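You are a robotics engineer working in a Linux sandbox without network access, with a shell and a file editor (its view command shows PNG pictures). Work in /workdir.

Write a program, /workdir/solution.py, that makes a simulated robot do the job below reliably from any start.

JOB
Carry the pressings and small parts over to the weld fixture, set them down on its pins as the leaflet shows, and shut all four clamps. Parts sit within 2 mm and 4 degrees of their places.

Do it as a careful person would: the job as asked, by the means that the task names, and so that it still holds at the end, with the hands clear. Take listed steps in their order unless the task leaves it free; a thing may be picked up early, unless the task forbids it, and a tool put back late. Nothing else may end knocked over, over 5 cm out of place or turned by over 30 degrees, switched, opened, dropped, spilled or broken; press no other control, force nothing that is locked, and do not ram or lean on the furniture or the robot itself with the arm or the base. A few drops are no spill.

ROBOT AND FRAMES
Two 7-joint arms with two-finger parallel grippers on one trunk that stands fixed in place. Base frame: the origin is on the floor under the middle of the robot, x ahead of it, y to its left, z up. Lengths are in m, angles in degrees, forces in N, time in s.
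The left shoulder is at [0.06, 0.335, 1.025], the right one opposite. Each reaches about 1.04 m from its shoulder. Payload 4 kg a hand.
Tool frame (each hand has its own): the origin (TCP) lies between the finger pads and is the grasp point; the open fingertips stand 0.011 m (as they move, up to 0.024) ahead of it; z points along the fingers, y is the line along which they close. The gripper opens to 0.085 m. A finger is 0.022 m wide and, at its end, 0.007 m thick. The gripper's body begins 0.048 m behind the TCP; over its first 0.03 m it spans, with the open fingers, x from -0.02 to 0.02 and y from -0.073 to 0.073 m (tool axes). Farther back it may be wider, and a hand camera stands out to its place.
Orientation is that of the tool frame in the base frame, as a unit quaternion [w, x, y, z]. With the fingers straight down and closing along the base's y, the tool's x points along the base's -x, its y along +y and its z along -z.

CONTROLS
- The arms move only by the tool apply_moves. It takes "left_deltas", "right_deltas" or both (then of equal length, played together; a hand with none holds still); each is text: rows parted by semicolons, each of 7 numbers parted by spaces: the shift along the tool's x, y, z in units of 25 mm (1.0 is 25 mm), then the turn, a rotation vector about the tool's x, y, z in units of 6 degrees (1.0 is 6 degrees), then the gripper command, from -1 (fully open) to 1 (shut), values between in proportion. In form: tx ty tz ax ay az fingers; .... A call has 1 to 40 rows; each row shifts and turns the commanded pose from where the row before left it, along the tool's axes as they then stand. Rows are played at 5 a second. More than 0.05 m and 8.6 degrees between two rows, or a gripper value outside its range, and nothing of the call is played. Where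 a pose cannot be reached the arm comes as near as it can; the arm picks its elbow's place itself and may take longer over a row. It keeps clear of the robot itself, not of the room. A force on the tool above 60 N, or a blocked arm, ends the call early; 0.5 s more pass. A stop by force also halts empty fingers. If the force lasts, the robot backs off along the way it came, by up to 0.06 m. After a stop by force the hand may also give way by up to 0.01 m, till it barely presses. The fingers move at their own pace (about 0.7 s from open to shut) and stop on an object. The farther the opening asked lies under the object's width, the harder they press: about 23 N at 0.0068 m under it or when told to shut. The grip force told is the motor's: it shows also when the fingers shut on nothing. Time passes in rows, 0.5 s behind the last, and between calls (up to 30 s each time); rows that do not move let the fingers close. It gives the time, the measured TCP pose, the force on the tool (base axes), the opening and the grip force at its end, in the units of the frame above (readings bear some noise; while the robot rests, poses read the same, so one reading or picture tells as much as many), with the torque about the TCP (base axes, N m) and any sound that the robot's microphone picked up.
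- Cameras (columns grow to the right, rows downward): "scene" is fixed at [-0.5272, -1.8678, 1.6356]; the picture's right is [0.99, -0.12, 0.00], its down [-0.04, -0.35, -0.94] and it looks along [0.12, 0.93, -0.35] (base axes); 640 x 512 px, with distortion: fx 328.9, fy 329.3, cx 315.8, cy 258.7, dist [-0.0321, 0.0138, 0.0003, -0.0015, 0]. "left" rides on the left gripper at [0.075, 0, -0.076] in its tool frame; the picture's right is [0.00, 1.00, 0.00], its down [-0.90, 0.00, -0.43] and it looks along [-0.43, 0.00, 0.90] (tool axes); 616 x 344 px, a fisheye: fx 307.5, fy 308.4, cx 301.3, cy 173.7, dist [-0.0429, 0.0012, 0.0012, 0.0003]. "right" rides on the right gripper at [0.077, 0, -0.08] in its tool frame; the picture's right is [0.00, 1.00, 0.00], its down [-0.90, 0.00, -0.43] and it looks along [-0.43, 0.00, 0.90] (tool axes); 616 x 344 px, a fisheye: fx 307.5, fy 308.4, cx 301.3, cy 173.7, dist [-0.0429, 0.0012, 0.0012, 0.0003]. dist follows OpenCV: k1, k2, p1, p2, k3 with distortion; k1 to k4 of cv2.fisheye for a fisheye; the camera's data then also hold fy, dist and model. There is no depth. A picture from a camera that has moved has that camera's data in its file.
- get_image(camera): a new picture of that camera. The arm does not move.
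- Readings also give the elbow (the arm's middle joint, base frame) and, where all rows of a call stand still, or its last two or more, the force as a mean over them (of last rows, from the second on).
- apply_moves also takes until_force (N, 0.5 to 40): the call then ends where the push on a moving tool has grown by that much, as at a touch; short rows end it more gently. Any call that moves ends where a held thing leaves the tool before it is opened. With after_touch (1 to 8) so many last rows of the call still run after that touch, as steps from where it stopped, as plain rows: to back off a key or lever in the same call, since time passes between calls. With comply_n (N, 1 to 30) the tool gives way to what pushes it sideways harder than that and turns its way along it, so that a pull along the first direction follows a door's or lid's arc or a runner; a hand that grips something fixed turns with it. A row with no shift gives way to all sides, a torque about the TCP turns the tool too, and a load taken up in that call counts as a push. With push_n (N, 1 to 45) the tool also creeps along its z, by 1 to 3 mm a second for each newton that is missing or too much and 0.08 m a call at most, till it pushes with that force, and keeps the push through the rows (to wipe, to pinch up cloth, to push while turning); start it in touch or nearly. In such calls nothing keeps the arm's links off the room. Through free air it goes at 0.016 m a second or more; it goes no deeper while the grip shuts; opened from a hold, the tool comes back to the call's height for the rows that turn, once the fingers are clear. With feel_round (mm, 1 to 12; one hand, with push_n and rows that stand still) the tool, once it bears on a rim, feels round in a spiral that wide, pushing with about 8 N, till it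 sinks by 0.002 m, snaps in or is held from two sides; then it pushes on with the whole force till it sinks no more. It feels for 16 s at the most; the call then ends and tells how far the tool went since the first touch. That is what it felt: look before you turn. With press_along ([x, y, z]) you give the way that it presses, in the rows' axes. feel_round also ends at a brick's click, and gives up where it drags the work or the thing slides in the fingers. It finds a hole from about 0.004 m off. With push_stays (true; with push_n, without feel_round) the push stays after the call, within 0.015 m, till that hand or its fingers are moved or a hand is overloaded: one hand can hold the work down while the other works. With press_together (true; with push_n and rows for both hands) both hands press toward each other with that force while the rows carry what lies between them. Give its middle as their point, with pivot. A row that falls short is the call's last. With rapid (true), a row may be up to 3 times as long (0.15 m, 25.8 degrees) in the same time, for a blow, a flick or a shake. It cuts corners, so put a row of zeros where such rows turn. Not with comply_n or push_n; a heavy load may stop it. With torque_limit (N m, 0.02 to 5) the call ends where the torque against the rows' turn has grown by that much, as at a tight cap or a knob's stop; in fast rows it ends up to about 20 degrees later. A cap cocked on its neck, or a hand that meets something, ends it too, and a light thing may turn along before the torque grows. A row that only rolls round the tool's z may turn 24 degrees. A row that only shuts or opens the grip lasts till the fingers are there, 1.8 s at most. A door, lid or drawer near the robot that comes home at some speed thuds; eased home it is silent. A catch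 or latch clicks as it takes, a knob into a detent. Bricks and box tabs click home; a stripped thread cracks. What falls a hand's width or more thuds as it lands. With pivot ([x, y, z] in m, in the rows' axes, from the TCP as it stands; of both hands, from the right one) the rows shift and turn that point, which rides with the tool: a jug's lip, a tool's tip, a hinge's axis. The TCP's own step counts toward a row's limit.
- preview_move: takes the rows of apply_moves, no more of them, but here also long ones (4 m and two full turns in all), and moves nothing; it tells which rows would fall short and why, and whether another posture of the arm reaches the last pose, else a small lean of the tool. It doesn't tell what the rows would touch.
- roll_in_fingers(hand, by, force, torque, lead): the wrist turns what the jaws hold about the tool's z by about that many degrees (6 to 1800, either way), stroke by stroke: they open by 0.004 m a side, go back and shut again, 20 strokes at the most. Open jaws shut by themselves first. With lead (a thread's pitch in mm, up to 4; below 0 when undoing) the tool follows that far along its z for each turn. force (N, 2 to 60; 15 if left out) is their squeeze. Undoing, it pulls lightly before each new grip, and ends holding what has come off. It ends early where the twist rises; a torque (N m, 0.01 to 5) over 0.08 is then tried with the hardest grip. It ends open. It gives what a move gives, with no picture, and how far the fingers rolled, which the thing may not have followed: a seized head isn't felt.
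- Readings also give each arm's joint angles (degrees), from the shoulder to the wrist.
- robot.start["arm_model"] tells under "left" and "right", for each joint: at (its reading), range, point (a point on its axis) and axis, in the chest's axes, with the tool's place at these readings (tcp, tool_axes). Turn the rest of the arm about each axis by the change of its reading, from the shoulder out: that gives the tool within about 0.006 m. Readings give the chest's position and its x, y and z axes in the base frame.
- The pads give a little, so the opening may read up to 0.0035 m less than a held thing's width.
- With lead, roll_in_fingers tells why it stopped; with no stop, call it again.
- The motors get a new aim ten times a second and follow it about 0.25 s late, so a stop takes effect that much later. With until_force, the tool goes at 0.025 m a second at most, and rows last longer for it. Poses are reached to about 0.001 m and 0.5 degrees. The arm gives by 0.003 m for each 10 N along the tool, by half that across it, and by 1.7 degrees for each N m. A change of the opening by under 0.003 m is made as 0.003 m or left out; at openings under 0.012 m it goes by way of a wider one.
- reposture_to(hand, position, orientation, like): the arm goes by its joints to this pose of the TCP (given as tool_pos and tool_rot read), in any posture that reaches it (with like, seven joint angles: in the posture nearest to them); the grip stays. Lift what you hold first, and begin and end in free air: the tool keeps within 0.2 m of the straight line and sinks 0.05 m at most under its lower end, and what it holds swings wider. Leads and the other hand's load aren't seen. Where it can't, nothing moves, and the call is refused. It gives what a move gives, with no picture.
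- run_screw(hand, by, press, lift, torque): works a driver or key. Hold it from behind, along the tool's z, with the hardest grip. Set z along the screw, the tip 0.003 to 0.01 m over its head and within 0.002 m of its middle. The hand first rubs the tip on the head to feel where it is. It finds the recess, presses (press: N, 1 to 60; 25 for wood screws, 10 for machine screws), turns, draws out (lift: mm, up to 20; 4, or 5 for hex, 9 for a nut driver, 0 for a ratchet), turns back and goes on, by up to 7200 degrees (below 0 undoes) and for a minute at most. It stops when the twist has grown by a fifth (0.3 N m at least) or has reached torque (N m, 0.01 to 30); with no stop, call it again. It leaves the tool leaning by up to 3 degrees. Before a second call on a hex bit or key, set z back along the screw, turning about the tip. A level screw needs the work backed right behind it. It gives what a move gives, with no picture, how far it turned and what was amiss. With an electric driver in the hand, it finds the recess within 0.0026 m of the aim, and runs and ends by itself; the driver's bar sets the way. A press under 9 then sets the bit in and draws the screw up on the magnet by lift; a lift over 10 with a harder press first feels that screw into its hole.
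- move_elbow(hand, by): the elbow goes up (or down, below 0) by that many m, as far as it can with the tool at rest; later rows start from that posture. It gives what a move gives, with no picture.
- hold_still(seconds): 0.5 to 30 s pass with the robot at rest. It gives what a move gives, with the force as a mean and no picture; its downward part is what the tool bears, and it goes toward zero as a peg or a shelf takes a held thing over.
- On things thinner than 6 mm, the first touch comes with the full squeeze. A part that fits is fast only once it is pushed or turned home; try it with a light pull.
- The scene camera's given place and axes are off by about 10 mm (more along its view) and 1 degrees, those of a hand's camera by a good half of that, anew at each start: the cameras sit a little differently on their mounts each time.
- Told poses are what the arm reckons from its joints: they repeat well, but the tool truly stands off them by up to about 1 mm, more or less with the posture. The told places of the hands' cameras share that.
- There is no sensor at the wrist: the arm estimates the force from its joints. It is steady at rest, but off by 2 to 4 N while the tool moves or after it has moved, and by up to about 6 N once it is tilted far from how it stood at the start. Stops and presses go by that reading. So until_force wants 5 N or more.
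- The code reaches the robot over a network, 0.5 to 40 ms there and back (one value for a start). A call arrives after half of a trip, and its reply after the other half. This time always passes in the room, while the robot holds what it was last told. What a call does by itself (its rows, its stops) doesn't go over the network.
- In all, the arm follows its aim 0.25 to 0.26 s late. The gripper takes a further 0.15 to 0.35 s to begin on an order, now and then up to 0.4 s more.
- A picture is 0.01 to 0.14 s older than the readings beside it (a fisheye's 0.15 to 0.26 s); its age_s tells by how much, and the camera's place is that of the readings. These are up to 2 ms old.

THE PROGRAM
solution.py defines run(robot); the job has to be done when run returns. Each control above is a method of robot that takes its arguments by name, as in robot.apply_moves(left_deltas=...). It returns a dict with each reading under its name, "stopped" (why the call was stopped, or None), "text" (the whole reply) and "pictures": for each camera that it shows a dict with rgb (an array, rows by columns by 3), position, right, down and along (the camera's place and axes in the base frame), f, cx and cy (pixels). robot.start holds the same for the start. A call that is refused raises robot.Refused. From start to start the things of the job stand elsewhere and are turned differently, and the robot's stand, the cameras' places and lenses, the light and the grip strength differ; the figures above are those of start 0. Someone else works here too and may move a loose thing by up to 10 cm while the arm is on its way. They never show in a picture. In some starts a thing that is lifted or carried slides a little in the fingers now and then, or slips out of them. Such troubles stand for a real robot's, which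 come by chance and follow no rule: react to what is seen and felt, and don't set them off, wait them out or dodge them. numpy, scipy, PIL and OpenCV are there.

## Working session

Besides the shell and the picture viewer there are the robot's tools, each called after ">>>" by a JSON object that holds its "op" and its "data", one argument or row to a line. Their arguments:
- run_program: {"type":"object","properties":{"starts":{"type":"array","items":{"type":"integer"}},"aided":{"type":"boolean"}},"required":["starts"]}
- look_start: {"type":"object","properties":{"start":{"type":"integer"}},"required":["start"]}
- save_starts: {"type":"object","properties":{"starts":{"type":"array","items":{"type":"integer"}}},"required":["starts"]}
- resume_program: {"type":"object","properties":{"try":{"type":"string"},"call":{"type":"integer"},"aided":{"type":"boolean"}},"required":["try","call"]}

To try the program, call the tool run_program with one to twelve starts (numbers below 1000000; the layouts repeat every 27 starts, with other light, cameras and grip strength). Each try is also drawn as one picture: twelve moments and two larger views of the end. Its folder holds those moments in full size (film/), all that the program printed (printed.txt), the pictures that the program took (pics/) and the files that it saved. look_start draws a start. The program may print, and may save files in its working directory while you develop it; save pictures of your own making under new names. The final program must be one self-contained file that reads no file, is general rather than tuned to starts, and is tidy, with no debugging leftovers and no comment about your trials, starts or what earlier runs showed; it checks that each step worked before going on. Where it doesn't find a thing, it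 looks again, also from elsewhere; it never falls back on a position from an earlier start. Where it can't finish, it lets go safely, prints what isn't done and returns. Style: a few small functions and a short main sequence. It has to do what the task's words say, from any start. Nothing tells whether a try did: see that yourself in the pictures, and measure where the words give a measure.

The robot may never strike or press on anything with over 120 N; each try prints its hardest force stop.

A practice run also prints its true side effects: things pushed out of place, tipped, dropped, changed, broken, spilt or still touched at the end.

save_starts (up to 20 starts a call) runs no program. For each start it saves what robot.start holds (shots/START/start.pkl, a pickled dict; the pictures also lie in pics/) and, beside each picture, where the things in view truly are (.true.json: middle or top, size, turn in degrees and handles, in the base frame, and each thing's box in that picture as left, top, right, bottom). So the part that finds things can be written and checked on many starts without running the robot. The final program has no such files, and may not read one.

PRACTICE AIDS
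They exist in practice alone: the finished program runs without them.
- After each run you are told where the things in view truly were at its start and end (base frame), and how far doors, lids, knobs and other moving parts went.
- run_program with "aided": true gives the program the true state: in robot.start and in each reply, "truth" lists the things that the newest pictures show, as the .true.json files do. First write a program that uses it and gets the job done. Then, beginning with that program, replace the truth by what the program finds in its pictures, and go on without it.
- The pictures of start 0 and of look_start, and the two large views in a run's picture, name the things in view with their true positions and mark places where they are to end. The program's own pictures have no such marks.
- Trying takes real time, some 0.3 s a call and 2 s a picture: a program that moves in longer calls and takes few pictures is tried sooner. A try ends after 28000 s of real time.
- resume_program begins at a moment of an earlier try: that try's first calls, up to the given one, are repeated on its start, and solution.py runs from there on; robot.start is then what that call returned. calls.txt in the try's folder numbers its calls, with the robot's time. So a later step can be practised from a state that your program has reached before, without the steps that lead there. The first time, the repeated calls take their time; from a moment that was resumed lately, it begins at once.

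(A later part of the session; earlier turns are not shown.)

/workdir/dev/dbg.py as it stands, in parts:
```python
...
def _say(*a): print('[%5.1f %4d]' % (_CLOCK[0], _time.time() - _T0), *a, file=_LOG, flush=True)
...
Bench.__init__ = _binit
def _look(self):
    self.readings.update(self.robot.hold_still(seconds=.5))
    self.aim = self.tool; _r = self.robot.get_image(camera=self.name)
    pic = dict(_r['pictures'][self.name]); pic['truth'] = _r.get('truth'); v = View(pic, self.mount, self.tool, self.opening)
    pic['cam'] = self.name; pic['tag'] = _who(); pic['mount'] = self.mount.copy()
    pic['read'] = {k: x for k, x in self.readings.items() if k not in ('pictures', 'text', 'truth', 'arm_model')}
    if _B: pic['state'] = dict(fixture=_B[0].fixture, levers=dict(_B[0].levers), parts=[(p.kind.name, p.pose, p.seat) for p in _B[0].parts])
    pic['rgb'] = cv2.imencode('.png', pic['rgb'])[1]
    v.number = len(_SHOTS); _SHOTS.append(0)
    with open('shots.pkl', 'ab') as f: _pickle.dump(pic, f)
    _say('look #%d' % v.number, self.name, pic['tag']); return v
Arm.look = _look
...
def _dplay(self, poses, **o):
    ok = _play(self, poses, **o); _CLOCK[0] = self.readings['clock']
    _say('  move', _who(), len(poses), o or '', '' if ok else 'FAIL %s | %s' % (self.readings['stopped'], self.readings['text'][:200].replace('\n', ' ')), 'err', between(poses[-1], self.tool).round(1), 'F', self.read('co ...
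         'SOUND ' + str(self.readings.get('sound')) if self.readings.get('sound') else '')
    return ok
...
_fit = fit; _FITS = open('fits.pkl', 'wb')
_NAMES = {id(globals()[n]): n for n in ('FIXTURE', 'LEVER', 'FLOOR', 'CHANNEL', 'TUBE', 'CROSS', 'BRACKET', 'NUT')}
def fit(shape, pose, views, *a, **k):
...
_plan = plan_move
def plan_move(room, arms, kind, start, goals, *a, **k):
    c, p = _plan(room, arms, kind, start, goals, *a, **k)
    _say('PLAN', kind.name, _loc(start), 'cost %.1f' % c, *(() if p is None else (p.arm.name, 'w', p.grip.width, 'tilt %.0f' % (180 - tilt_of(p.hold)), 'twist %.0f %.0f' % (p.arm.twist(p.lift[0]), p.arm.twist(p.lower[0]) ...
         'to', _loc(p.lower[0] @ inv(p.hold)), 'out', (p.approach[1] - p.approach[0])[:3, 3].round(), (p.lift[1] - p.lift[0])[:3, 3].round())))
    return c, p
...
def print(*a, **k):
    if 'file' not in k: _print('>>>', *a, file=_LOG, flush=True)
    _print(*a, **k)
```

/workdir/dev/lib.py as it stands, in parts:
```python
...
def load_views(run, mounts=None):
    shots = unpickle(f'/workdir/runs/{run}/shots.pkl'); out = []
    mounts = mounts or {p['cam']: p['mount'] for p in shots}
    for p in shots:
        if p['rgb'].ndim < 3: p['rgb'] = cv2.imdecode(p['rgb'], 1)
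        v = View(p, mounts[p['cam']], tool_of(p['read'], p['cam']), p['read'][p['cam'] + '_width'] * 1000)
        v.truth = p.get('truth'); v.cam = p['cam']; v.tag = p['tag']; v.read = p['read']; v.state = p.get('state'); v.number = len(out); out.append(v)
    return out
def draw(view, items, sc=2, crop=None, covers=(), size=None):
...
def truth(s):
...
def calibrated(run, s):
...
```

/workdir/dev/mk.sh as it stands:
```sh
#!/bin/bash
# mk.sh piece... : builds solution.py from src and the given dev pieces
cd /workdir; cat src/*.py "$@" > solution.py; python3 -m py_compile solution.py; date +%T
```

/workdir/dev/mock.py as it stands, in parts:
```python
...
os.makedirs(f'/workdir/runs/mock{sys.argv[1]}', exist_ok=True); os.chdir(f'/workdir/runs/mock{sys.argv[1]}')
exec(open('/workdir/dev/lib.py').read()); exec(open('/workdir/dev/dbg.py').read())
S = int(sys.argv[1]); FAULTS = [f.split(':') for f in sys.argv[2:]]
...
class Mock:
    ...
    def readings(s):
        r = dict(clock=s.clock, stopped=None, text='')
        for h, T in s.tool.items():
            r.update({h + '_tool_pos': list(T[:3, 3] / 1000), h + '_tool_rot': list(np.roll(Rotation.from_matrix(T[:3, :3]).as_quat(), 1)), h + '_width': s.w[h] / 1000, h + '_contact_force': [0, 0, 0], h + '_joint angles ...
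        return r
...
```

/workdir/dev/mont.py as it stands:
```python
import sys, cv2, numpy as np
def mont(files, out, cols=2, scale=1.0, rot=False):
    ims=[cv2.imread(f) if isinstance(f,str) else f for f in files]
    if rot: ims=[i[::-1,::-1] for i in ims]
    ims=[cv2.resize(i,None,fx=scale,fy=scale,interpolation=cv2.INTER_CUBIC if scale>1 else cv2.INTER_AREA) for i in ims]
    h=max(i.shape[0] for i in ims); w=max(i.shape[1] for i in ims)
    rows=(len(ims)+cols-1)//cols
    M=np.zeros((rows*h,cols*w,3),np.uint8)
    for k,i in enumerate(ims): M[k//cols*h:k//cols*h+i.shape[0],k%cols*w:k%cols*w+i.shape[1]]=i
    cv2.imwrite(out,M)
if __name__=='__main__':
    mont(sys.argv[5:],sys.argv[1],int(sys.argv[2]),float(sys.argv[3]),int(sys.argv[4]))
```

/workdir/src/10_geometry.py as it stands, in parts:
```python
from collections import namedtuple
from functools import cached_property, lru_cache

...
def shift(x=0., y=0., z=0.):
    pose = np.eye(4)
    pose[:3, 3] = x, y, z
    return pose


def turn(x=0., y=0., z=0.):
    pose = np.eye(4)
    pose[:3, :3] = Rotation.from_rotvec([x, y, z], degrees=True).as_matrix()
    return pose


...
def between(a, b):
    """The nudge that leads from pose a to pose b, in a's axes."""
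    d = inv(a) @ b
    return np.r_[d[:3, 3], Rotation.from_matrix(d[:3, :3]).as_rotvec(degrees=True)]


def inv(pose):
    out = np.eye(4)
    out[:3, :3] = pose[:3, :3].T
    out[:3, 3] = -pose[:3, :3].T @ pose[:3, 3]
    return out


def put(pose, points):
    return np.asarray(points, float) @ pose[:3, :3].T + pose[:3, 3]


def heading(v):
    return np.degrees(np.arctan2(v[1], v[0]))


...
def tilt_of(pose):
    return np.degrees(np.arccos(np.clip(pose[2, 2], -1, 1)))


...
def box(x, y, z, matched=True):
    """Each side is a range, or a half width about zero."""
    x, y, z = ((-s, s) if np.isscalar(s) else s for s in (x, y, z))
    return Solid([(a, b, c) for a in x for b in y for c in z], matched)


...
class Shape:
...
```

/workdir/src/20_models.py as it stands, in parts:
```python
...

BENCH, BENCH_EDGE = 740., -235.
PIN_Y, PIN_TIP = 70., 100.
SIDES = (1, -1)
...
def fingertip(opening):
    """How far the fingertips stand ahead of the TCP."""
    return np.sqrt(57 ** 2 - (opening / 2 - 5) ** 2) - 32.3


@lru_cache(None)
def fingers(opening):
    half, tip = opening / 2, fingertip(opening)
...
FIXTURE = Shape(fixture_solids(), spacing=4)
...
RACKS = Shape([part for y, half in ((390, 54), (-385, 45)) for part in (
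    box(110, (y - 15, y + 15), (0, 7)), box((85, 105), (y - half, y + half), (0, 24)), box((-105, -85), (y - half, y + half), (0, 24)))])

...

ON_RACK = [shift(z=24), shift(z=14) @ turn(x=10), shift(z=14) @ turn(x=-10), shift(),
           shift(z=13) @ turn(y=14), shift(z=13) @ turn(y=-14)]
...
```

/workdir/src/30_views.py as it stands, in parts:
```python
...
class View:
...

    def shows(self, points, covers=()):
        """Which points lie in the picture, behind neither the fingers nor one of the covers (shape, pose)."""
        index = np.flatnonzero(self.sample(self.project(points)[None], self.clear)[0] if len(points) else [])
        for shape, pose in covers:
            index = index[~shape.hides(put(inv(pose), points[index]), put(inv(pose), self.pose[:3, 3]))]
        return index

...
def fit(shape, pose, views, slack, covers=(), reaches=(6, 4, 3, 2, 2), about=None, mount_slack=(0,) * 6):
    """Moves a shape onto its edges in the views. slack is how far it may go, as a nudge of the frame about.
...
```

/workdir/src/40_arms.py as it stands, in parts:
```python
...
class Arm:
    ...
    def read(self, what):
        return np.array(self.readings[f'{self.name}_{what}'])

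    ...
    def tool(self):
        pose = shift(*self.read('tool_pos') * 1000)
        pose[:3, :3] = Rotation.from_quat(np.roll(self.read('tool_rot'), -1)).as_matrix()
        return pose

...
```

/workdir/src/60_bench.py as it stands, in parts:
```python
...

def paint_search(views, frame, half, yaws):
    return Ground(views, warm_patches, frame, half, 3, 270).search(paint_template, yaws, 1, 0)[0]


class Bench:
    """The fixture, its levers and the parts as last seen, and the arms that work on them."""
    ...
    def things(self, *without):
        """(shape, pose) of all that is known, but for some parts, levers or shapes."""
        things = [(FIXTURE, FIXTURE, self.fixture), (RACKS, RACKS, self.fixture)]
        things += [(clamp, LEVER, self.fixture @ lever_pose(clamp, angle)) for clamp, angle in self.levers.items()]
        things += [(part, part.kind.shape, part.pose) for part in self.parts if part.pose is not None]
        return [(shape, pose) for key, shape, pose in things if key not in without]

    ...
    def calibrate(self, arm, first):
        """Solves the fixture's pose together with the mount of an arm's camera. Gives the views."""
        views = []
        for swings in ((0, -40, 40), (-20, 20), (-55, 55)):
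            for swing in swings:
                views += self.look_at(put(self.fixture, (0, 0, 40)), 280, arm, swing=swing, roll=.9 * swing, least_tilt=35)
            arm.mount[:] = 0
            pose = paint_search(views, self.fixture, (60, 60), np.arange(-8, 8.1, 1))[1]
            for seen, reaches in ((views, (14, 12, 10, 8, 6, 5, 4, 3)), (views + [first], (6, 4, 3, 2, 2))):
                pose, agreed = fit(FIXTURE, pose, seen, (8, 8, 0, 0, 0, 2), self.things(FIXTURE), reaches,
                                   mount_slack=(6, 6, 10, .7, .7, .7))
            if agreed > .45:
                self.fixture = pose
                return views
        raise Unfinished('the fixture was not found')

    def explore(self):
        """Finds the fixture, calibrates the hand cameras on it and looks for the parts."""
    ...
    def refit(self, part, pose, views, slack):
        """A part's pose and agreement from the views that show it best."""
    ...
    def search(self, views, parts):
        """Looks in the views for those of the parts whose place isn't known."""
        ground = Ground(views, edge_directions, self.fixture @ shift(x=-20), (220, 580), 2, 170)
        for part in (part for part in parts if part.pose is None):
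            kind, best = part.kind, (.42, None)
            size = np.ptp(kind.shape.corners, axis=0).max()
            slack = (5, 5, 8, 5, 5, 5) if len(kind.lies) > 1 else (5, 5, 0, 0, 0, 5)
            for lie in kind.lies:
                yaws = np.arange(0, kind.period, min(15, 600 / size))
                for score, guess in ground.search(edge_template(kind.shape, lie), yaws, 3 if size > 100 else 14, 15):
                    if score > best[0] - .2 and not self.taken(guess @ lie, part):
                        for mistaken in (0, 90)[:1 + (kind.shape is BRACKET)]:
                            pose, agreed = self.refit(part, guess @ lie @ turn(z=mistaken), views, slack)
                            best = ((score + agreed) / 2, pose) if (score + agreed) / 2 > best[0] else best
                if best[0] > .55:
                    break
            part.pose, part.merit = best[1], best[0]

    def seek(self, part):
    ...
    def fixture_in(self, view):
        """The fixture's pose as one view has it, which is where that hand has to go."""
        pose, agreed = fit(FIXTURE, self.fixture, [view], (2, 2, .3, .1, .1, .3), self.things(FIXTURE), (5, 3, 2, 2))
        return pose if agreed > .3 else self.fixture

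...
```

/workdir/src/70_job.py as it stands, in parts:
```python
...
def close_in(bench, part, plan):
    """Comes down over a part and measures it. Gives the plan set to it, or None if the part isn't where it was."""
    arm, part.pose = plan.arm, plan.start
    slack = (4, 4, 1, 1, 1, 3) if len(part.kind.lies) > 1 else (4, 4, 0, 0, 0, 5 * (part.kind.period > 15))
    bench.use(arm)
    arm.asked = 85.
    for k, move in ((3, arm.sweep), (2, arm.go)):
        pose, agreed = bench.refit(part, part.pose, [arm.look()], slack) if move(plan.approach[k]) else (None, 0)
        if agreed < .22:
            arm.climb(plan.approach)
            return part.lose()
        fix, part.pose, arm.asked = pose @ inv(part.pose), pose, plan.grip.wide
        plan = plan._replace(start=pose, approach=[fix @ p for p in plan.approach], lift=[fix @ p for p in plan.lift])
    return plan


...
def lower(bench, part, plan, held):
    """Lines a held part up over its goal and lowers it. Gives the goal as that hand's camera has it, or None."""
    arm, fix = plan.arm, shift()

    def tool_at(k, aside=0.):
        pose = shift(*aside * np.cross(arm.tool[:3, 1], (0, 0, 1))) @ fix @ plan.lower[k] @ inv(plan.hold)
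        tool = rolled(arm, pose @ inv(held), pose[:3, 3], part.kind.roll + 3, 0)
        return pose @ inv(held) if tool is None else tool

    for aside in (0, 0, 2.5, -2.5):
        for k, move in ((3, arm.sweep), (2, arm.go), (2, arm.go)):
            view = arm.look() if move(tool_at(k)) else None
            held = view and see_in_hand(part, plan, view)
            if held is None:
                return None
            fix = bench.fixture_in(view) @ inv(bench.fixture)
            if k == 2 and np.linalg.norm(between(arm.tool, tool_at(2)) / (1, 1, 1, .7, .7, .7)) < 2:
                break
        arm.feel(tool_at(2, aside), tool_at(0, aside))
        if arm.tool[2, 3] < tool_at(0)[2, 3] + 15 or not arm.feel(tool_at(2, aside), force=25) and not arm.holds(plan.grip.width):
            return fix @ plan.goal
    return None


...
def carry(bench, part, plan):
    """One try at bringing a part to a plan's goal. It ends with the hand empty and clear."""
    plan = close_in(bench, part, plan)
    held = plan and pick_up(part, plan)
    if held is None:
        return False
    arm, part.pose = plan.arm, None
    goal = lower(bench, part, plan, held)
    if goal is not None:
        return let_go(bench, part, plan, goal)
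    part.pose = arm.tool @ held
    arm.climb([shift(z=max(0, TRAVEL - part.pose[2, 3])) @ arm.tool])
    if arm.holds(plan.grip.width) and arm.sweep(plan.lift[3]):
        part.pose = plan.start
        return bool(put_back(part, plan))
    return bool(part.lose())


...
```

```bash
cd /workdir && cat > /tmp/pd.py <<'EOF'
import sys; sys.path.insert(0,'/workdir/dev')
from lib import *
tip=fingertip(85)
PADS=Shape([box(11,(s*42.5,s*49.5),(tip-37.5,tip)) for s in SIDES],spacing=1.5)
ims=[]
for run,ns in (('011_start2',(2,10)),('011_start7',(3,11))):
    V=load_views(run)
    for n in ns:
        v=V[n]; v.clear[:]=1; print(v.cam,v.mount,v.opening)
        im=draw(v,[(PADS,v.tool)],4); ims.append(np.hstack([im[840:1376,500:920],im[840:1376,1500:1920]]))
mont(ims,'/tmp/m.png',2)
EOF
python3 /tmp/pd.py
```

```text
right [-2.46  0.26  9.52 -0.25 -0.43 -0.32] 85.3
left [-1.05  0.02  0.63  0.29  0.73 -0.1 ] 85.3
right [-1.96  2.56 -3.87 -0.06 -0.02  0.05] 85.2
left [ 1.08  5.85 15.22 -0.57  0.3  -0.29] 85.2
```

View /tmp/m.png

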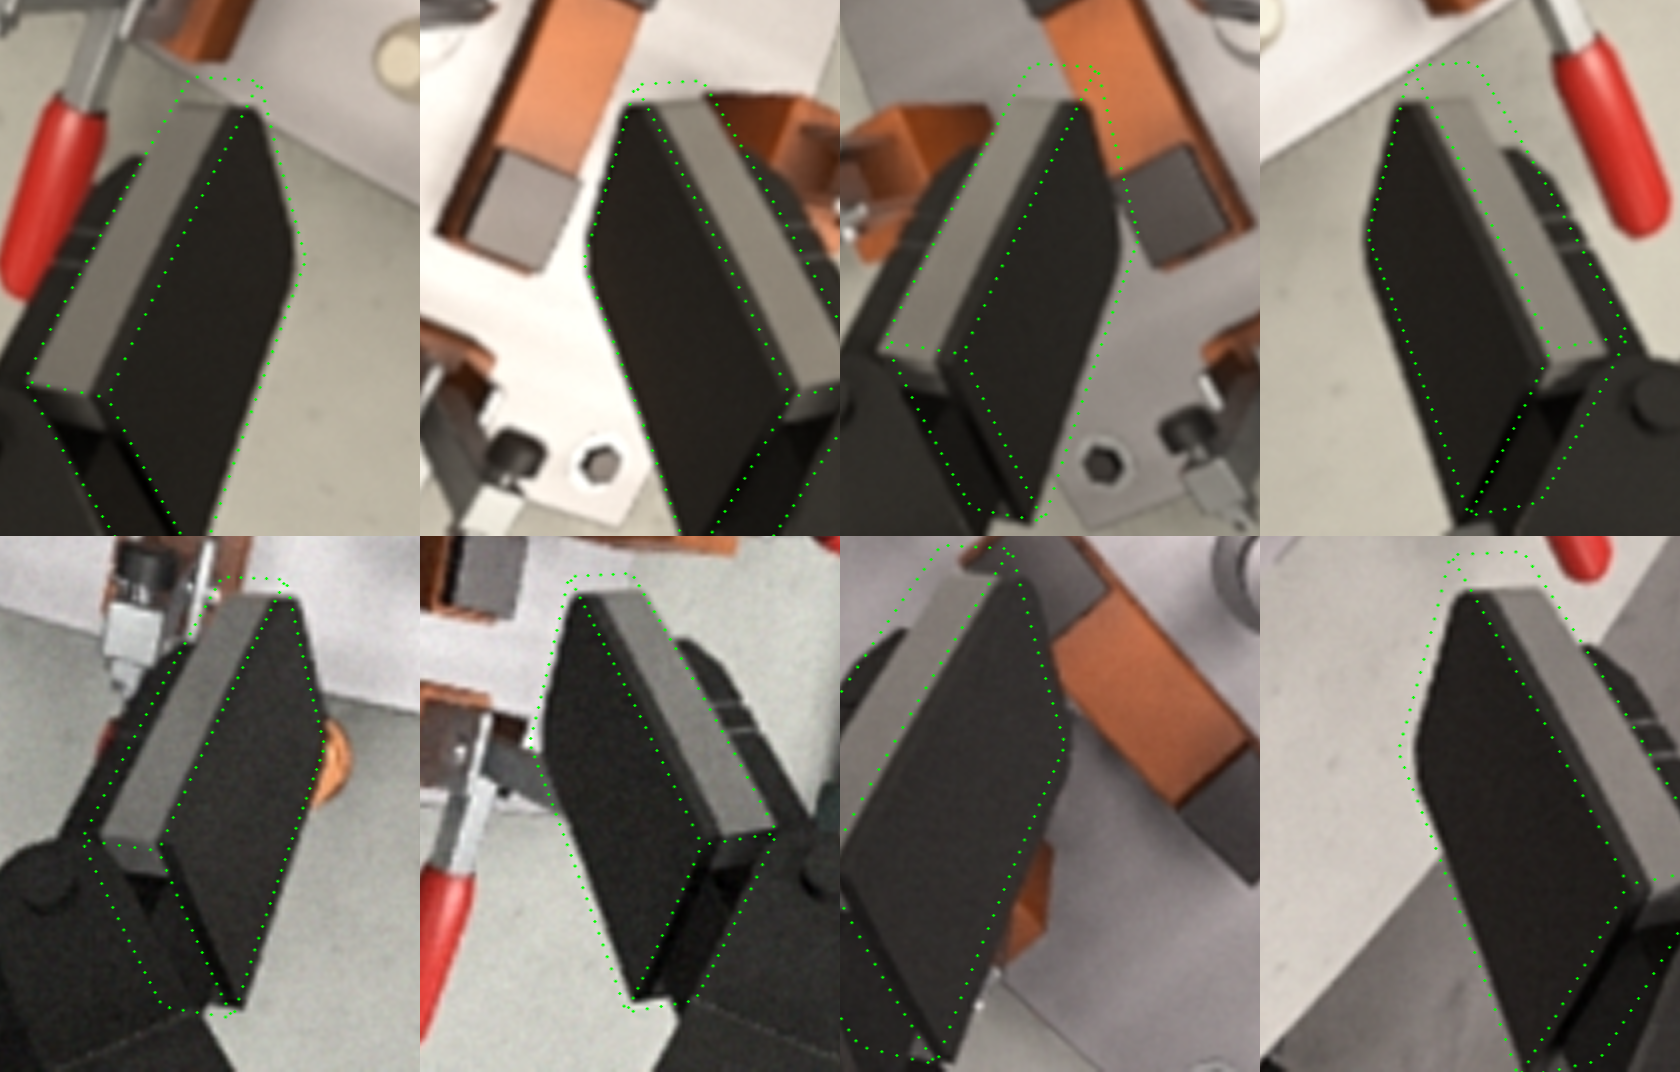

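```bash
cd /workdir && cat > /tmp/pd.py <<'EOF'
import sys; sys.path.insert(0,'/workdir/dev')
from lib import *
tip=fingertip(85)
def pads(half=42.5,t0=1.3,t1=7,w=11,L=37.5):
    return Shape([box(w,(s*(half+t0),s*(half+t1)),(tip-L,tip)) for s in SIDES]+[box(w,(s*half,s*(half+t0)),(tip-L,tip)) for s in SIDES],spacing=1.5)
PADS=pads()
ims=[]
sets=[]
for run in ('011_start2','011_start7'):
    V=load_views(run); sets+=[[v for v in V[2:17] if v.cam==h][:3] for h in ('left','right')]
for s in (0,3,7,11):
    V,F,parts=calibrated(f'008_start{s}',s); sets+=[[v for v in V if v.cam==h and v.tag=='cal'][:3] for h in ('left','right')]
D=[]
for W in sets:
    if not W: continue
    m0=W[0].mount.copy()
    for v in W: v.clear[:]=1; v.clear[-3:]=0
    qs=[];ms=[]
    for v in W:
        v.mount[:]=m0
        p,q=fit(PADS,v.tool,[v],(0,)*6,reaches=(10,8,6,4,3,2,2),mount_slack=(20,20,30,0,0,0)); qs.append(q); ms.append(v.mount-m0)
    print(v.cam,m0,'d',np.mean(ms,0)[:3],'sd',np.std(ms,0)[:3],np.round(qs,2),[round(v.opening,1) for v in W]); D.append(np.mean(ms,0)[:3])
    im=draw(v,[(PADS,v.tool)],4); ims.append(np.hstack([im[840:1376,500:920],im[840:1376,1500:1920]]))
print(np.mean(D,0),np.std(D,0))
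mont(ims[:4],'/tmp/m.png',2)
EOF
python3 /tmp/pd.py
```

```text
left [-1.05  0.02  0.63  0.29  0.73 -0.1 ] d [ 1.18 -1.09 -0.01] sd [0.32 0.2  0.09] [0.55 0.56 0.61] [85.3, 85.3, 85.3]
right [-2.46  0.26  9.52 -0.25 -0.43 -0.32] d [ 0.41 -0.04 -0.48] sd [0.14 0.26 0.11] [0.37 0.58 0.47] [85.3, 85.3, 85.3]
left [ 1.08  5.85 15.22 -0.57  0.3  -0.29] d [-1.08 -0.79 -0.73] sd [0.08 0.06 0.17] [0.37 0.45 0.44] [85.2, 85.2, 85.2]
right [-1.96  2.56 -3.87 -0.06 -0.02  0.05] d [-0.66  0.54 -0.29] sd [0.2  0.2  0.25] [0.64 0.65 0.61] [85.2, 85.2, 85.2]
left [ -2.44   0.2  -18.13  -0.15  -0.02  -0.13] d [-0.84 -0.65 -0.05] sd [0.16 0.1  0.14] [0.58 0.6  0.59] [85.0, 85.0, 85.0]
right [10.7   1.29 -2.94  0.02  0.11  0.58] d [-2.01 -1.01  0.47] sd [0.21 0.14 0.08] [0.41 0.48 0.51] [85.0, 85.0, 85.0]
left [ 1.52 -2.53 -7.63 -0.45 -0.21  0.09] d [1.84 1.11 0.91] sd [0. 0. 0.] [0.55] [85.0]
left [ 0.74  5.88 15.32 -0.65  0.27 -0.6 ] d [-0.83 -0.87 -0.5 ] sd [0.24 0.1  0.27] [0.51 0.57 0.61] [85.2, 85.2, 85.2]
right [-2.15  3.32 -3.89 -0.33 -0.05  0.03] d [-0.47 -0.86 -0.07] sd [0.15 0.26 0.2 ] [0.65 0.65 0.6 ] [85.2, 85.2, 85.2]
left [-2.33  0.84  5.14 -0.38  0.29 -0.12] d [ 0.72 -0.77 -0.25] sd [0.15 0.04 0.15] [0.54 0.56 0.52] [85.1, 85.1, 85.1]
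right [-3.85 -2.85 -2.47 -0.34 -0.09 -0.11] d [-0.17 -2.09 -1.22] sd [0.24 0.12 0.07] [0.58 0.65 0.58] [85.1, 85.1, 85.1]
[-0.17 -0.59 -0.2 ] [1.06 0.82 0.55]
```

```bash
cd /workdir && python3 - <<'EOF'
def sub(f, a, b):
    s = open(f).read(); assert a in s, (f, a); open(f, 'w').write(s.replace(a, b))
sub('src/10_geometry.py', "from functools", "from copy import copy\nfrom functools")
sub('src/20_models.py', '''@lru_cache(None)
def hand_balls''', '''OPEN_PADS = Shape([box(11, (s * a, s * b), (fingertip(85) - 37.5, fingertip(85)))
                   for a, b in ((42.5, 43.8), (43.8, 49.5)) for s in SIDES], spacing=1.5)


@lru_cache(None)
def hand_balls''')
sub('src/30_views.py', '''    def shows(self''', '''    def of_hand(self):
        """The same view in the tool's frame, with the fingers in it."""
        view = copy(self)
        view.told, view.clear = inv(self.tool) @ self.told, np.ones_like(self.clear)
        return view

    def shows(self''')
f = 'src/60_bench.py'
sub(f, '''            if agreed > .45:
                self.fixture = pose
''', '''            if agreed > .45:
                for _ in range(2):
                    fit(OPEN_PADS, shift(), [view.of_hand() for view in views], (0,) * 6, mount_slack=(20, 20, 30, 0, 0, 0))
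                    pose = fit(FIXTURE, pose, views, (8, 8, 2, 0, 0, 2), self.things(FIXTURE), mount_slack=(0, 0, 0, .7, .7, .7))[0]
                self.fixture = pose
''')
sub('dev/dbg.py', "('FIXTURE', 'LEVER',", "('OPEN_PADS', 'FIXTURE', 'LEVER',")
EOF
cat > /tmp/pd.py <<'EOF'
import sys; sys.path.insert(0,'/workdir/dev')
from lib import *
sets=[]
for run,s in (('011_start2',2),('011_start7',7)):
    V=load_views(run); sets+=[(s,[v for v in V[2:17] if v.cam==h][:3],[v for v in V[2:17] if v.cam==h]) for h in ('left','right')]
for s in (0,3,7,11):
    V,F,parts=calibrated(f'008_start{s}',s); sets+=[(s,[v for v in V if v.cam==h and v.tag=='cal'][:3],[v for v in V[2:] if v.cam==h]) for h in ('left','right')]
R=[]
for s,W,A in sets:
    if len(W)<3: continue
    FT,parts=truth(s); b=Bench(FakeRobot); b.fixture=FT
    def parts_err():
        out=[]
        for k,P in parts:
            if k in ('floor pressing','cross member') and not (s==11 and k[0]=='f'):
                p=next(p for p in b.parts if p.kind.name==k); pose,q=b.refit(p,P,A,(5,5,8,5,5,5))
                if q>.5 and W[0].cam==('left' if k[0]=='f' else 'right'): out.append((inv(FT)@pose-inv(FT)@P)[:3,3])
        return np.array(out)
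    pose,q=fit(FIXTURE,FT,W,(8,8,0,0,0,2),b.things(FIXTURE)); e0=between(FT,pose); p0=parts_err()
    for _ in range(2):
        fit(OPEN_PADS, shift(), [view.of_hand() for view in W], (0,) * 6, mount_slack=(20, 20, 30, 0, 0, 0))
        pose,q2 = fit(FIXTURE, pose, W, (8, 8, 2, 0, 0, 2), b.things(FIXTURE), mount_slack=(0, 0, 0, .7, .7, .7))
    print(s,W[0].cam,e0[[0,1,2,5]],'%.2f'%q,p0,'->',between(FT,pose)[[0,1,2,5]],'%.2f'%q2,parts_err())
EOF
python3 /tmp/pd.py
```

```text
2 left [-0.34  1.67  0.   -0.06] 0.70 [[-0.64  1.49 -0.83]] -> [-0.57  0.99  0.14 -0.17] 0.69 [[-0.5   0.66 -0.97]]
2 right [-0.29  0.17  0.    0.35] 0.77 [[-0.65  0.61 -1.86]] -> [-1.01 -0.37  0.6   0.12] 0.77 [[-1.38  0.53 -1.08]]
7 left [-1.65 -1.34  0.   -0.47] 0.77 [[-1.6  -1.98 -1.  ]] -> [-0.66 -0.76  0.82 -0.28] 0.75 [[-1.11 -0.86 -0.56]]
7 right [ 0.6  -0.94  0.    0.02] 0.72 [[ 0.25 -0.57 -0.26]] -> [-1.01 -0.97  0.64 -0.17] 0.75 [[-1.04  0.23  0.81]]
0 left [-1.6  -0.57  0.    0.01] 0.75 [[-1.97 -1.59  0.03]] -> [-0.84 -0.6   0.3  -0.06] 0.74 [[-1.27 -1.34 -0.35]]
0 right [-1.17 -2.86  0.    0.36] 0.70 [[-3.09 -1.16 -0.54]] -> [-0.7  -1.66 -0.34  0.25] 0.69 [[-1.9  -0.59 -1.15]]
7 left [-1.61 -0.84  0.   -0.15] 0.76 [[-2.08 -1.23 -0.46]] -> [-0.52 -1.07  0.51 -0.26] 0.75 [[-0.97 -0.87 -0.58]]
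7 right [-1.62 -1.46  0.    0.05] 0.75 [[-1.84  0.24  0.63]] -> [-0.97 -0.9   0.27  0.02] 0.75 [[-0.98  0.34  0.44]]
11 left [-1.01  0.85  0.   -0.27] 0.69 [] -> [-0.55  0.23  0.25 -0.26] 0.69 []
11 right [-2.49 -1.81  0.    0.13] 0.80 [[-3.24  0.54  0.48]] -> [-0.36 -0.77  1.53  0.28] 0.81 [[-0.83  0.34  0.66]]
```

```bash
cd /workdir && python3 - <<'EOF'
def sub(f, a, b):
    s = open(f).read(); assert a in s, (f, a); open(f, 'w').write(s.replace(a, b))
f = 'src/60_bench.py'
sub(f, "            part.pose, part.merit = best[1], best[0]\n", "            part.pose, part.merit = best[1] if best[1] is None else levelled(best[1]), best[0]\n")
sub(f, '''def paint_search(''', '''def levelled(pose):
    """A pose that lies about level on the bench or on a rack, made exactly so."""
    for z in (BENCH, BENCH + RACK_TOP):
        if tilt_of(pose) < 2 and abs(pose[2, 3] - z) < 4:
            return shift(*pose[:2, 3], z) @ turn(z=heading(pose[:3, 0]))
    return pose


def paint_search(''')
f = 'src/20_models.py'
sub(f, "BENCH, BENCH_EDGE = 740., -235.", "BENCH, BENCH_EDGE, RACK_TOP = 740., -235., 24.")
sub(f, "ON_RACK = [shift(z=24),", "ON_RACK = [shift(z=RACK_TOP),")
sub(f, """    box(110, (y - 15, y + 15), (0, 7)), box((85, 105), (y - half, y + half), (0, 24)), box((-105, -85), (y - half, y + half), (0, 24)))])""",
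 """    box(110, (y - 15, y + 15), (0, 7)), *(box((s * 85, s * 105), (y - half, y + half), (0, RACK_TOP)) for s in SIDES))])""")
f = 'src/70_job.py'
sub(f, "slack = (4, 4, 1, 1, 1, 3) if len(part.kind.lies) > 1 else (4, 4, 0, 0, 0, 5 * (part.kind.period > 15))",
 "slack = np.r_[4, 4, [.2 * (tilt_of(part.pose) > 1)] * 3, 5 * (part.kind.period > 15)]")
sub(f, """            fix = bench.fixture_in(view) @ inv(bench.fixture)
            if k == 2""", """            part.pose = arm.tool @ held
            fix = bench.fixture_in(view) @ inv(bench.fixture)
            if k == 2""")
sub(f, "    arm, part.pose = plan.arm, None\n    goal = lower(", "    arm, goal = plan.arm, lower(")
sub('dev/dbg.py', "    _say('look #%d' % v.number, self.name, pic['tag']); return v", "    _say('look #%d' % v.number, self.name, pic['tag'], _true(pic['truth'])); return v")
sub('dev/dbg.py', "def _look(self):", """_NOW = [None]; _K = {'black cross member': 'cross member', 'black floor pressing': 'floor pressing', 'coppered weld nut': 'weld nut', 'gold crush tube': 'crush tube', 'silver reinforcement channel': 'channel', 'silver seat bracket': 'seat bracket'}
def _true(t):
    if not t or _NOW[0] is None: return ''
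    t = t['things'] if isinstance(t, dict) else t
    return 'TRUE ' + '; '.join('%s yaw %s tilt %s' % (put(inv(_B[0].fixture), np.array(x['centre']) * 1000).round(1), x.get('yaw'), x.get('tilt')) for x in t if _K.get(x['name']) == _NOW[0])
def _look(self):""")
sub('dev/dbg.py', "    c, p = _plan(room, arms, kind, start, goals, *a, **k)\n", "    c, p = _plan(room, arms, kind, start, goals, *a, **k); _NOW[0] = kind.name\n")
sub('dev/dbg.py', "'FAIL %s | %s' % (self.readings['stopped'], self.readings['text'][:200].replace('\\n', ' '))", "'FAIL %s' % str(self.readings['stopped'])[:90]")
sub('dev/dbg.py', "'w %.1f' % self.opening, 'q',", "'w %.1f' % self.opening, 'at', put(inv(_B[0].fixture), self.tool[:3, 3]).round() if _B[0].fixture is not None else '', 'q',")
EOF
cat > dev/brief.sh <<'EOF'
#!/bin/bash
# brief.sh run : the trace without routine lines
grep -v "fit FIXTURE" runs/$1/trace.txt | sed -E 's/ q \[[^]]*\]//; s/stopped in row ([0-9]+) .*force on the tool changed.* err/TOUCH row \1 err/; s/\{.until_force.: ([0-9]+)\}/uf\1/; s/^\[ *([0-9.]+) +[0-9]+\]/\1/; s/<(carry|assemble|run)//; s/  +/ /g; s/\[ /[/g; s/ \]/]/g'
EOF
(python3 dev/mock.py 10 > /tmp/a.txt 2>&1 & python3 dev/mock.py 2 move:tube:50,0,0,0,0,30:60 drop:nut:0,0,0,0:lift slide:floor:0,0,-5:lift drop:bracket:0,0,0,0:230 > /tmp/b.txt 2>&1; wait); tail -n 12 /tmp/a.txt /tmp/b.txt; dev/mk.sh dev/dbg.py
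```

```text
==> /tmp/a.txt <==
MOCK 10 clock 378 bad [] levers [0. 0. 0. 0.] unused faults []

==> /tmp/b.txt <==
Stopped, as no grip was found for a seat bracket. Not done: seat bracket, seat bracket, weld nut, weld nut, left front clamp, right front clamp, left end clamp, right end clamp.
MOCK 2 clock 202 bad [('seat bracket', '[ 33.5 213.3   0.4] yaw -5.1 tilt 0.0'), ('weld nut', '[-190.7  386.1    0.9] yaw 124.0 tilt 0.0'), ('seat bracket', '[ -97.  -253.     0.4] yaw -100.0 tilt 0.0'), ('weld nut', '[-174.9 -191.9    0.9] yaw -155.0 tilt 0.0')] levers [95. 95. 95. 95.] unused faults [['drop', 'nut', '0,0,0,0', 'lift']]
04:20:54
```

>>> {"op": "run_program", "data": {
  "starts": [18,24,10,16,11,6],
  "aided": true
}}

```text
start 18: the program ran to its end; ended at 632 s after 390 calls; force stops 0; side effects: none; picture: runs/013_start18/film.png
truly, at the start (base frame, m): black floor pressing middle [0.715, 0.27, 0.777], turned 0.0 degrees; silver reinforcement channel middle [0.535, -0.352, 0.748], turned -82.0 degrees; black cross member middle [0.715, -0.505, 0.779], turned 0.0 degrees; gold crush tube middle [0.686, 0.132, 0.753], turned 27.0 degrees; silver seat bracket middle [0.769, 0.144, 0.751], turned 167.0 degrees; coppered weld nut middle [0.55, -0.059, 0.747], turned 133.0 degrees; gold crush tube middle [0.565, -0.202, 0.753], turned 26.0 degrees; silver seat bracket middle [0.739, -0.38, 0.751], turned -174.0 degrees; coppered weld nut middle [0.645, -0.373, 0.747], turned -107.0 degrees; left front clamp lever middle [0.6, -0.012, 0.805], turned to 95.0 degrees (shut 0.0, open 95.0); left end clamp lever middle [0.715, 0.083, 0.835], turned to 95.0 degrees (shut 0.0, open 95.0); right front clamp lever middle [0.6, -0.228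, 0.805], turned to 95.0 degrees (shut 0.0, open 95.0)
truly, at the end (base frame, m): black floor pressing middle [0.721, -0.12, 0.795], turned -90.0 degrees; silver reinforcement channel middle [0.715, -0.12, 0.792], turned -90.0 degrees; black cross member middle [0.715, -0.12, 0.799], turned 90.0 degrees; silver seat bracket middle [0.715, -0.049, 0.806], turned -90.0 degrees; coppered weld nut middle [0.715, -0.05, 0.823], turned 150.0 degrees; silver seat bracket middle [0.715, -0.19, 0.806], turned -90.0 degrees; coppered weld nut middle [0.715, -0.19, 0.823], turned -89.0 degrees
truly, parts that move: left front clamp lever turns from 0 (shut) to 95 (open) degrees: 95 at the start, -0 to 95 on the way, 0 at the end; left end clamp lever turns from 0 (shut) to 95 (open) degrees: 95 at the start, -0 to 95 on the way, -0 at the end; right front clamp lever turns from 0 (shut) to 95 (open) degrees: 95 at the start, -0 to 95 on the way, -0 at the end; right end clamp lever turns from 0 (shut) to 95 (open) degrees: 95 at the start, -0 to 95 on the way, -0 at the end

start 24: the program ran to its end; ended at 798 s after 453 calls; force stops 0; side effects: none; picture: runs/013_start24/film.png
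truly, at the start (base frame, m): black floor pressing middle [0.715, 0.32, 0.777], turned 0.0 degrees; silver reinforcement channel middle [0.521, -0.343, 0.748], turned -83.0 degrees; black cross member middle [0.715, -0.455, 0.779], turned 0.0 degrees; gold crush tube middle [0.505, 0.089, 0.753], turned 156.0 degrees; silver seat bracket middle [0.582, 0.187, 0.751], turned -179.0 degrees; coppered weld nut middle [0.546, -0.031, 0.747], turned 10.0 degrees; gold crush tube middle [0.717, 0.195, 0.753], turned -158.0 degrees; silver seat bracket middle [0.773, -0.314, 0.751], turned -36.0 degrees; coppered weld nut middle [0.53, -0.094, 0.747], turned -89.0 degrees; right front clamp lever middle [0.6, -0.178, 0.805], turned to 95.0 degrees (shut 0.0, open 95.0); right end clamp lever middle [0.715, -0.273, 0.835], turned to 95.0 degrees (shut 0.0, open 95.0); left front clamp lever middle [0.6, 0.038, 0.805], turned to 95.0 degrees (shut 0.0, open 95.0); left end clamp lever middle [0.715, 0.133, 0.835], turned to 95.0 degrees (shut 0.0, open 95.0)
truly, at the end (base frame, m): black floor pressing middle [0.721, -0.07, 0.795], turned -90.0 degrees; silver reinforcement channel middle [0.715, -0.07, 0.792], turned -90.0 degrees; black cross member middle [0.715, -0.07, 0.799], turned 90.0 degrees; silver seat bracket middle [0.716, 0.0, 0.806], turned -90.0 degrees; coppered weld nut middle [0.715, 0.0, 0.823], turned 29.0 degrees; silver seat bracket middle [0.715, -0.141, 0.806], turned 91.0 degrees; coppered weld nut middle [0.715, -0.14, 0.823], turned -90.0 degrees
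truly, parts that move: right front clamp lever turns from 0 (shut) to 95 (open) degrees: 95 at the start, -0 to 95 on the way, -0 at the end; right end clamp lever turns from 0 (shut) to 95 (open) degrees: 95 at the start, -0 to 95 on the way, -0 at the end; left front clamp lever turns from 0 (shut) to 95 (open) degrees: 95 at the start, -0 to 95 on the way, 0 at the end; left end clamp lever turns from 0 (shut) to 95 (open) degrees: 95 at the start, -0 to 95 on the way, -0 at the end

start 10: the program ran to its end; ended at 1033 s after 483 calls; force stops 0; side effects: none; picture: runs/013_start10/film.png
truly, at the start (base frame, m): black floor pressing middle [0.726, 0.343, 0.777], turned 11.0 degrees; silver reinforcement channel middle [0.532, -0.436, 0.748], turned 86.0 degrees; black cross member middle [0.715, -0.455, 0.779], turned 0.0 degrees; gold crush tube middle [0.53, 0.198, 0.753], turned 47.0 degrees; silver seat bracket middle [0.642, 0.238, 0.751], turned -57.0 degrees; coppered weld nut middle [0.532, 0.14, 0.747], turned -52.0 degrees; gold crush tube middle [0.502, 0.255, 0.753], turned 129.0 degrees; silver seat bracket middle [0.65, -0.342, 0.751], turned -58.0 degrees; coppered weld nut middle [0.521, -0.097, 0.747], turned -7.0 degrees; right front clamp lever middle [0.6, -0.178, 0.805], turned to 95.0 degrees (shut 0.0, open 95.0); right end clamp lever middle [0.715, -0.273, 0.835], turned to 95.0 degrees (shut 0.0, open 95.0); left front clamp lever middle [0.6, 0.038, 0.805], turned to 95.0 degrees (shut 0.0, open 95.0); left end clamp lever middle [0.715, 0.133, 0.835], turned to 95.0 degrees (shut 0.0, open 95.0)
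truly, at the end (base frame, m): black floor pressing middle [0.721, -0.07, 0.795], turned -90.0 degrees; silver reinforcement channel middle [0.715, -0.07, 0.792], turned -90.0 degrees; black cross member middle [0.715, -0.07, 0.799], turned 90.0 degrees; silver seat bracket middle [0.68, 0.18, 0.751], turned 128.0 degrees; coppered weld nut middle [0.532, 0.14, 0.747], turned -52.0 degrees; silver seat bracket middle [0.65, -0.342, 0.751], turned -58.0 degrees; coppered weld nut middle [0.521, -0.097, 0.747], turned -7.0 degrees
truly, parts that move: right front clamp lever turns from 0 (shut) to 95 (open) degrees: 95 at the start, 95 to 95 on the way, 95 at the end; right end clamp lever turns from 0 (shut) to 95 (open) degrees: 95 at the start, 95 to 95 on the way, 95 at the end; left front clamp lever turns from 0 (shut) to 95 (open) degrees: 95 at the start, 95 to 95 on the way, 95 at the end; left end clamp lever turns from 0 (shut) to 95 (open) degrees: 95 at the start, 95 to 95 on the way, 95 at the end
Stopped, as a seat bracket could not be set down. Not done: seat bracket, seat bracket, weld nut, weld nut, left front clamp, right front clamp, left end clamp, right end clamp.

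start 16: the program ran to its end; ended at 534 s after 348 calls; force stops 0; side effects: none; picture: runs/013_start16/film.png
truly, at the start (base frame, m): black floor pressing middle [0.803, -0.209, 0.777], turned -45.0 degrees; silver reinforcement channel middle [0.15, -0.619, 0.748], turned -141.0 degrees; black cross member middle [0.266, -0.759, 0.779], turned -61.0 degrees; gold crush tube middle [0.652, -0.213, 0.753], turned -95.0 degrees; silver seat bracket middle [0.74, -0.329, 0.751], turned 76.0 degrees; coppered weld nut middle [0.357, -0.461, 0.747], turned -29.0 degrees; gold crush tube middle [0.551, -0.246, 0.753], turned 161.0 degrees; silver seat bracket middle [0.289, -0.649, 0.751], turned 172.0 degrees; coppered weld nut middle [0.41, -0.333, 0.747], turned 108.0 degrees; right end clamp lever middle [0.383, -0.628, 0.835], turned to 95.0 degrees (shut 0.0, open 95.0); right front clamp lever middle [0.369, -0.48, 0.805], turned to 95.0 degrees (shut 0.0, open 95.0); left front clamp lever middle [0.522, -0.327, 0.805], turned to 95.0 degrees (shut 0.0, open 95.0); left end clamp lever middle [0.67, -0.341, 0.835], turned to 95.0 degrees (shut 0.0, open 95.0)
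truly, at the end (base frame, m): black floor pressing middle [0.531, -0.489, 0.795], turned -135.0 degrees; silver reinforcement channel middle [0.526, -0.484, 0.792], turned -135.0 degrees; black cross member middle [0.527, -0.484, 0.799], turned 45.0 degrees; silver seat bracket middle [0.576, -0.435, 0.806], turned 45.0 degrees; coppered weld nut middle [0.477, -0.534, 0.823], turned -15.0 degrees; gold crush tube middle [0.477, -0.534, 0.799], turned 99.0 degrees; silver seat bracket middle [0.478, -0.534, 0.806], turned -135.0 degrees; coppered weld nut middle [0.576, -0.435, 0.823], turned 170.0 degrees; right end clamp lever middle [0.415, -0.596, 0.862], turned to 0.0 degrees (shut 0.0, open 95.0); right front clamp lever middle [0.4, -0.511, 0.835], turned to -0.0 degrees (shut 0.0, open 95.0); left front clamp lever middle [0.553, -0.358, 0.835], turned to -0.0 degrees (shut 0.0, open 95.0); left end clamp lever middle [0.639, -0.372, 0.862], turned to 0.0 degrees (shut 0.0, open 95.0)
truly, parts that move: right end clamp lever turns from 0 (shut) to 95 (open) degrees: 95 at the start, -0 to 95 on the way, 0 at the end; right front clamp lever turns from 0 (shut) to 95 (open) degrees: 95 at the start, -0 to 95 on the way, -0 at the end; left front clamp lever turns from 0 (shut) to 95 (open) degrees: 95 at the start, -0 to 95 on the way, -0 at the end; left end clamp lever turns from 0 (shut) to 95 (open) degrees: 95 at the start, -0 to 95 on the way, 0 at the end

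start 11: the program ran to its end; ended at 612 s after 363 calls; force stops 0; side effects: none; picture: runs/013_start11/film.png
truly, at the start (base frame, m): black floor pressing middle [0.585, 0.366, 0.772], turned -1.0 degrees; silver reinforcement channel middle [0.666, -0.272, 0.748], turned -4.0 degrees; black cross member middle [0.715, -0.405, 0.779], turned 0.0 degrees; gold crush tube middle [0.523, 0.236, 0.753], turned 103.0 degrees; silver seat bracket middle [0.531, 0.457, 0.751], turned -23.0 degrees; coppered weld nut middle [0.567, -0.124, 0.747], turned 120.0 degrees; gold crush tube middle [0.522, 0.127, 0.753], turned -58.0 degrees; silver seat bracket middle [0.557, -0.011, 0.751], turned -110.0 degrees; coppered weld nut middle [0.7, -0.328, 0.747], turned -136.0 degrees; right front clamp lever middle [0.6, -0.128, 0.805], turned to 95.0 degrees (shut 0.0, open 95.0); left front clamp lever middle [0.6, 0.088, 0.805], turned to 95.0 degrees (shut 0.0, open 95.0); right end clamp lever middle [0.715, -0.223, 0.835], turned to 95.0 degrees (shut 0.0, open 95.0); left end clamp lever middle [0.715, 0.183, 0.835], turned to 95.0 degrees (shut 0.0, open 95.0)
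truly, at the end (base frame, m): black floor pressing middle [0.721, -0.02, 0.795], turned -90.0 degrees; silver reinforcement channel middle [0.715, -0.02, 0.792], turned 90.0 degrees; black cross member middle [0.715, -0.02, 0.799], turned 90.0 degrees; silver seat bracket middle [0.716, 0.05, 0.806], turned -90.0 degrees; coppered weld nut middle [0.715, 0.05, 0.823], turned 151.0 degrees; silver seat bracket middle [0.715, -0.09, 0.806], turned -90.0 degrees; coppered weld nut middle [0.715, -0.09, 0.823], turned -149.0 degrees
truly, parts that move: right front clamp lever turns from 0 (shut) to 95 (open) degrees: 95 at the start, -0 to 95 on the way, 0 at the end; left front clamp lever turns from 0 (shut) to 95 (open) degrees: 95 at the start, -0 to 95 on the way, -0 at the end; right end clamp lever turns from 0 (shut) to 95 (open) degrees: 95 at the start, -0 to 95 on the way, 0 at the end; left end clamp lever turns from 0 (shut) to 95 (open) degrees: 95 at the start, -0 to 95 on the way, -0 at the end
Stopped, as the right end clamp could not be shut. Not done: .

start 6: the program ran to its end; ended at 680 s after 386 calls; force stops 0; side effects: none; picture: runs/013_start6/film.png
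truly, at the start (base frame, m): black floor pressing middle [0.715, 0.32, 0.777], turned 0.0 degrees; silver reinforcement channel middle [0.53, -0.286, 0.748], turned 110.0 degrees; black cross member middle [0.715, -0.455, 0.779], turned 0.0 degrees; gold crush tube middle [0.581, 0.174, 0.753], turned 86.0 degrees; silver seat bracket middle [0.733, 0.166, 0.751], turned 74.0 degrees; coppered weld nut middle [0.564, 0.056, 0.747], turned 18.0 degrees; gold crush tube middle [0.647, 0.18, 0.753], turned -39.0 degrees; silver seat bracket middle [0.693, -0.351, 0.751], turned 133.0 degrees; coppered weld nut middle [0.812, -0.324, 0.747], turned 40.0 degrees; left front clamp lever middle [0.6, 0.038, 0.805], turned to 95.0 degrees (shut 0.0, open 95.0); right front clamp lever middle [0.6, -0.178, 0.805], turned to 95.0 degrees (shut 0.0, open 95.0); left end clamp lever middle [0.715, 0.133, 0.835], turned to 95.0 degrees (shut 0.0, open 95.0); right end clamp lever middle [0.715, -0.273, 0.835], turned to 95.0 degrees (shut 0.0, open 95.0)
truly, at the end (base frame, m): black floor pressing middle [0.721, -0.07, 0.795], turned -90.0 degrees; silver reinforcement channel middle [0.715, -0.07, 0.792], turned -90.0 degrees; black cross member middle [0.715, -0.07, 0.799], turned 90.0 degrees; silver seat bracket middle [0.715, 0.0, 0.806], turned 90.0 degrees; coppered weld nut middle [0.715, 0.0, 0.823], turned 90.0 degrees; silver seat bracket middle [0.715, -0.139, 0.806], turned 90.0 degrees; coppered weld nut middle [0.715, -0.14, 0.823], turned 90.0 degrees
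truly, parts that move: left front clamp lever turns from 0 (shut) to 95 (open) degrees: 95 at the start, -0 to 95 on the way, -0 at the end; right front clamp lever turns from 0 (shut) to 95 (open) degrees: 95 at the start, -0 to 95 on the way, -0 at the end; left end clamp lever turns from 0 (shut) to 95 (open) degrees: 95 at the start, -0 to 95 on the way, -0 at the end; right end clamp lever turns from 0 (shut) to 95 (open) degrees: 95 at the start, -0 to 95 on the way, 0 at the end
```

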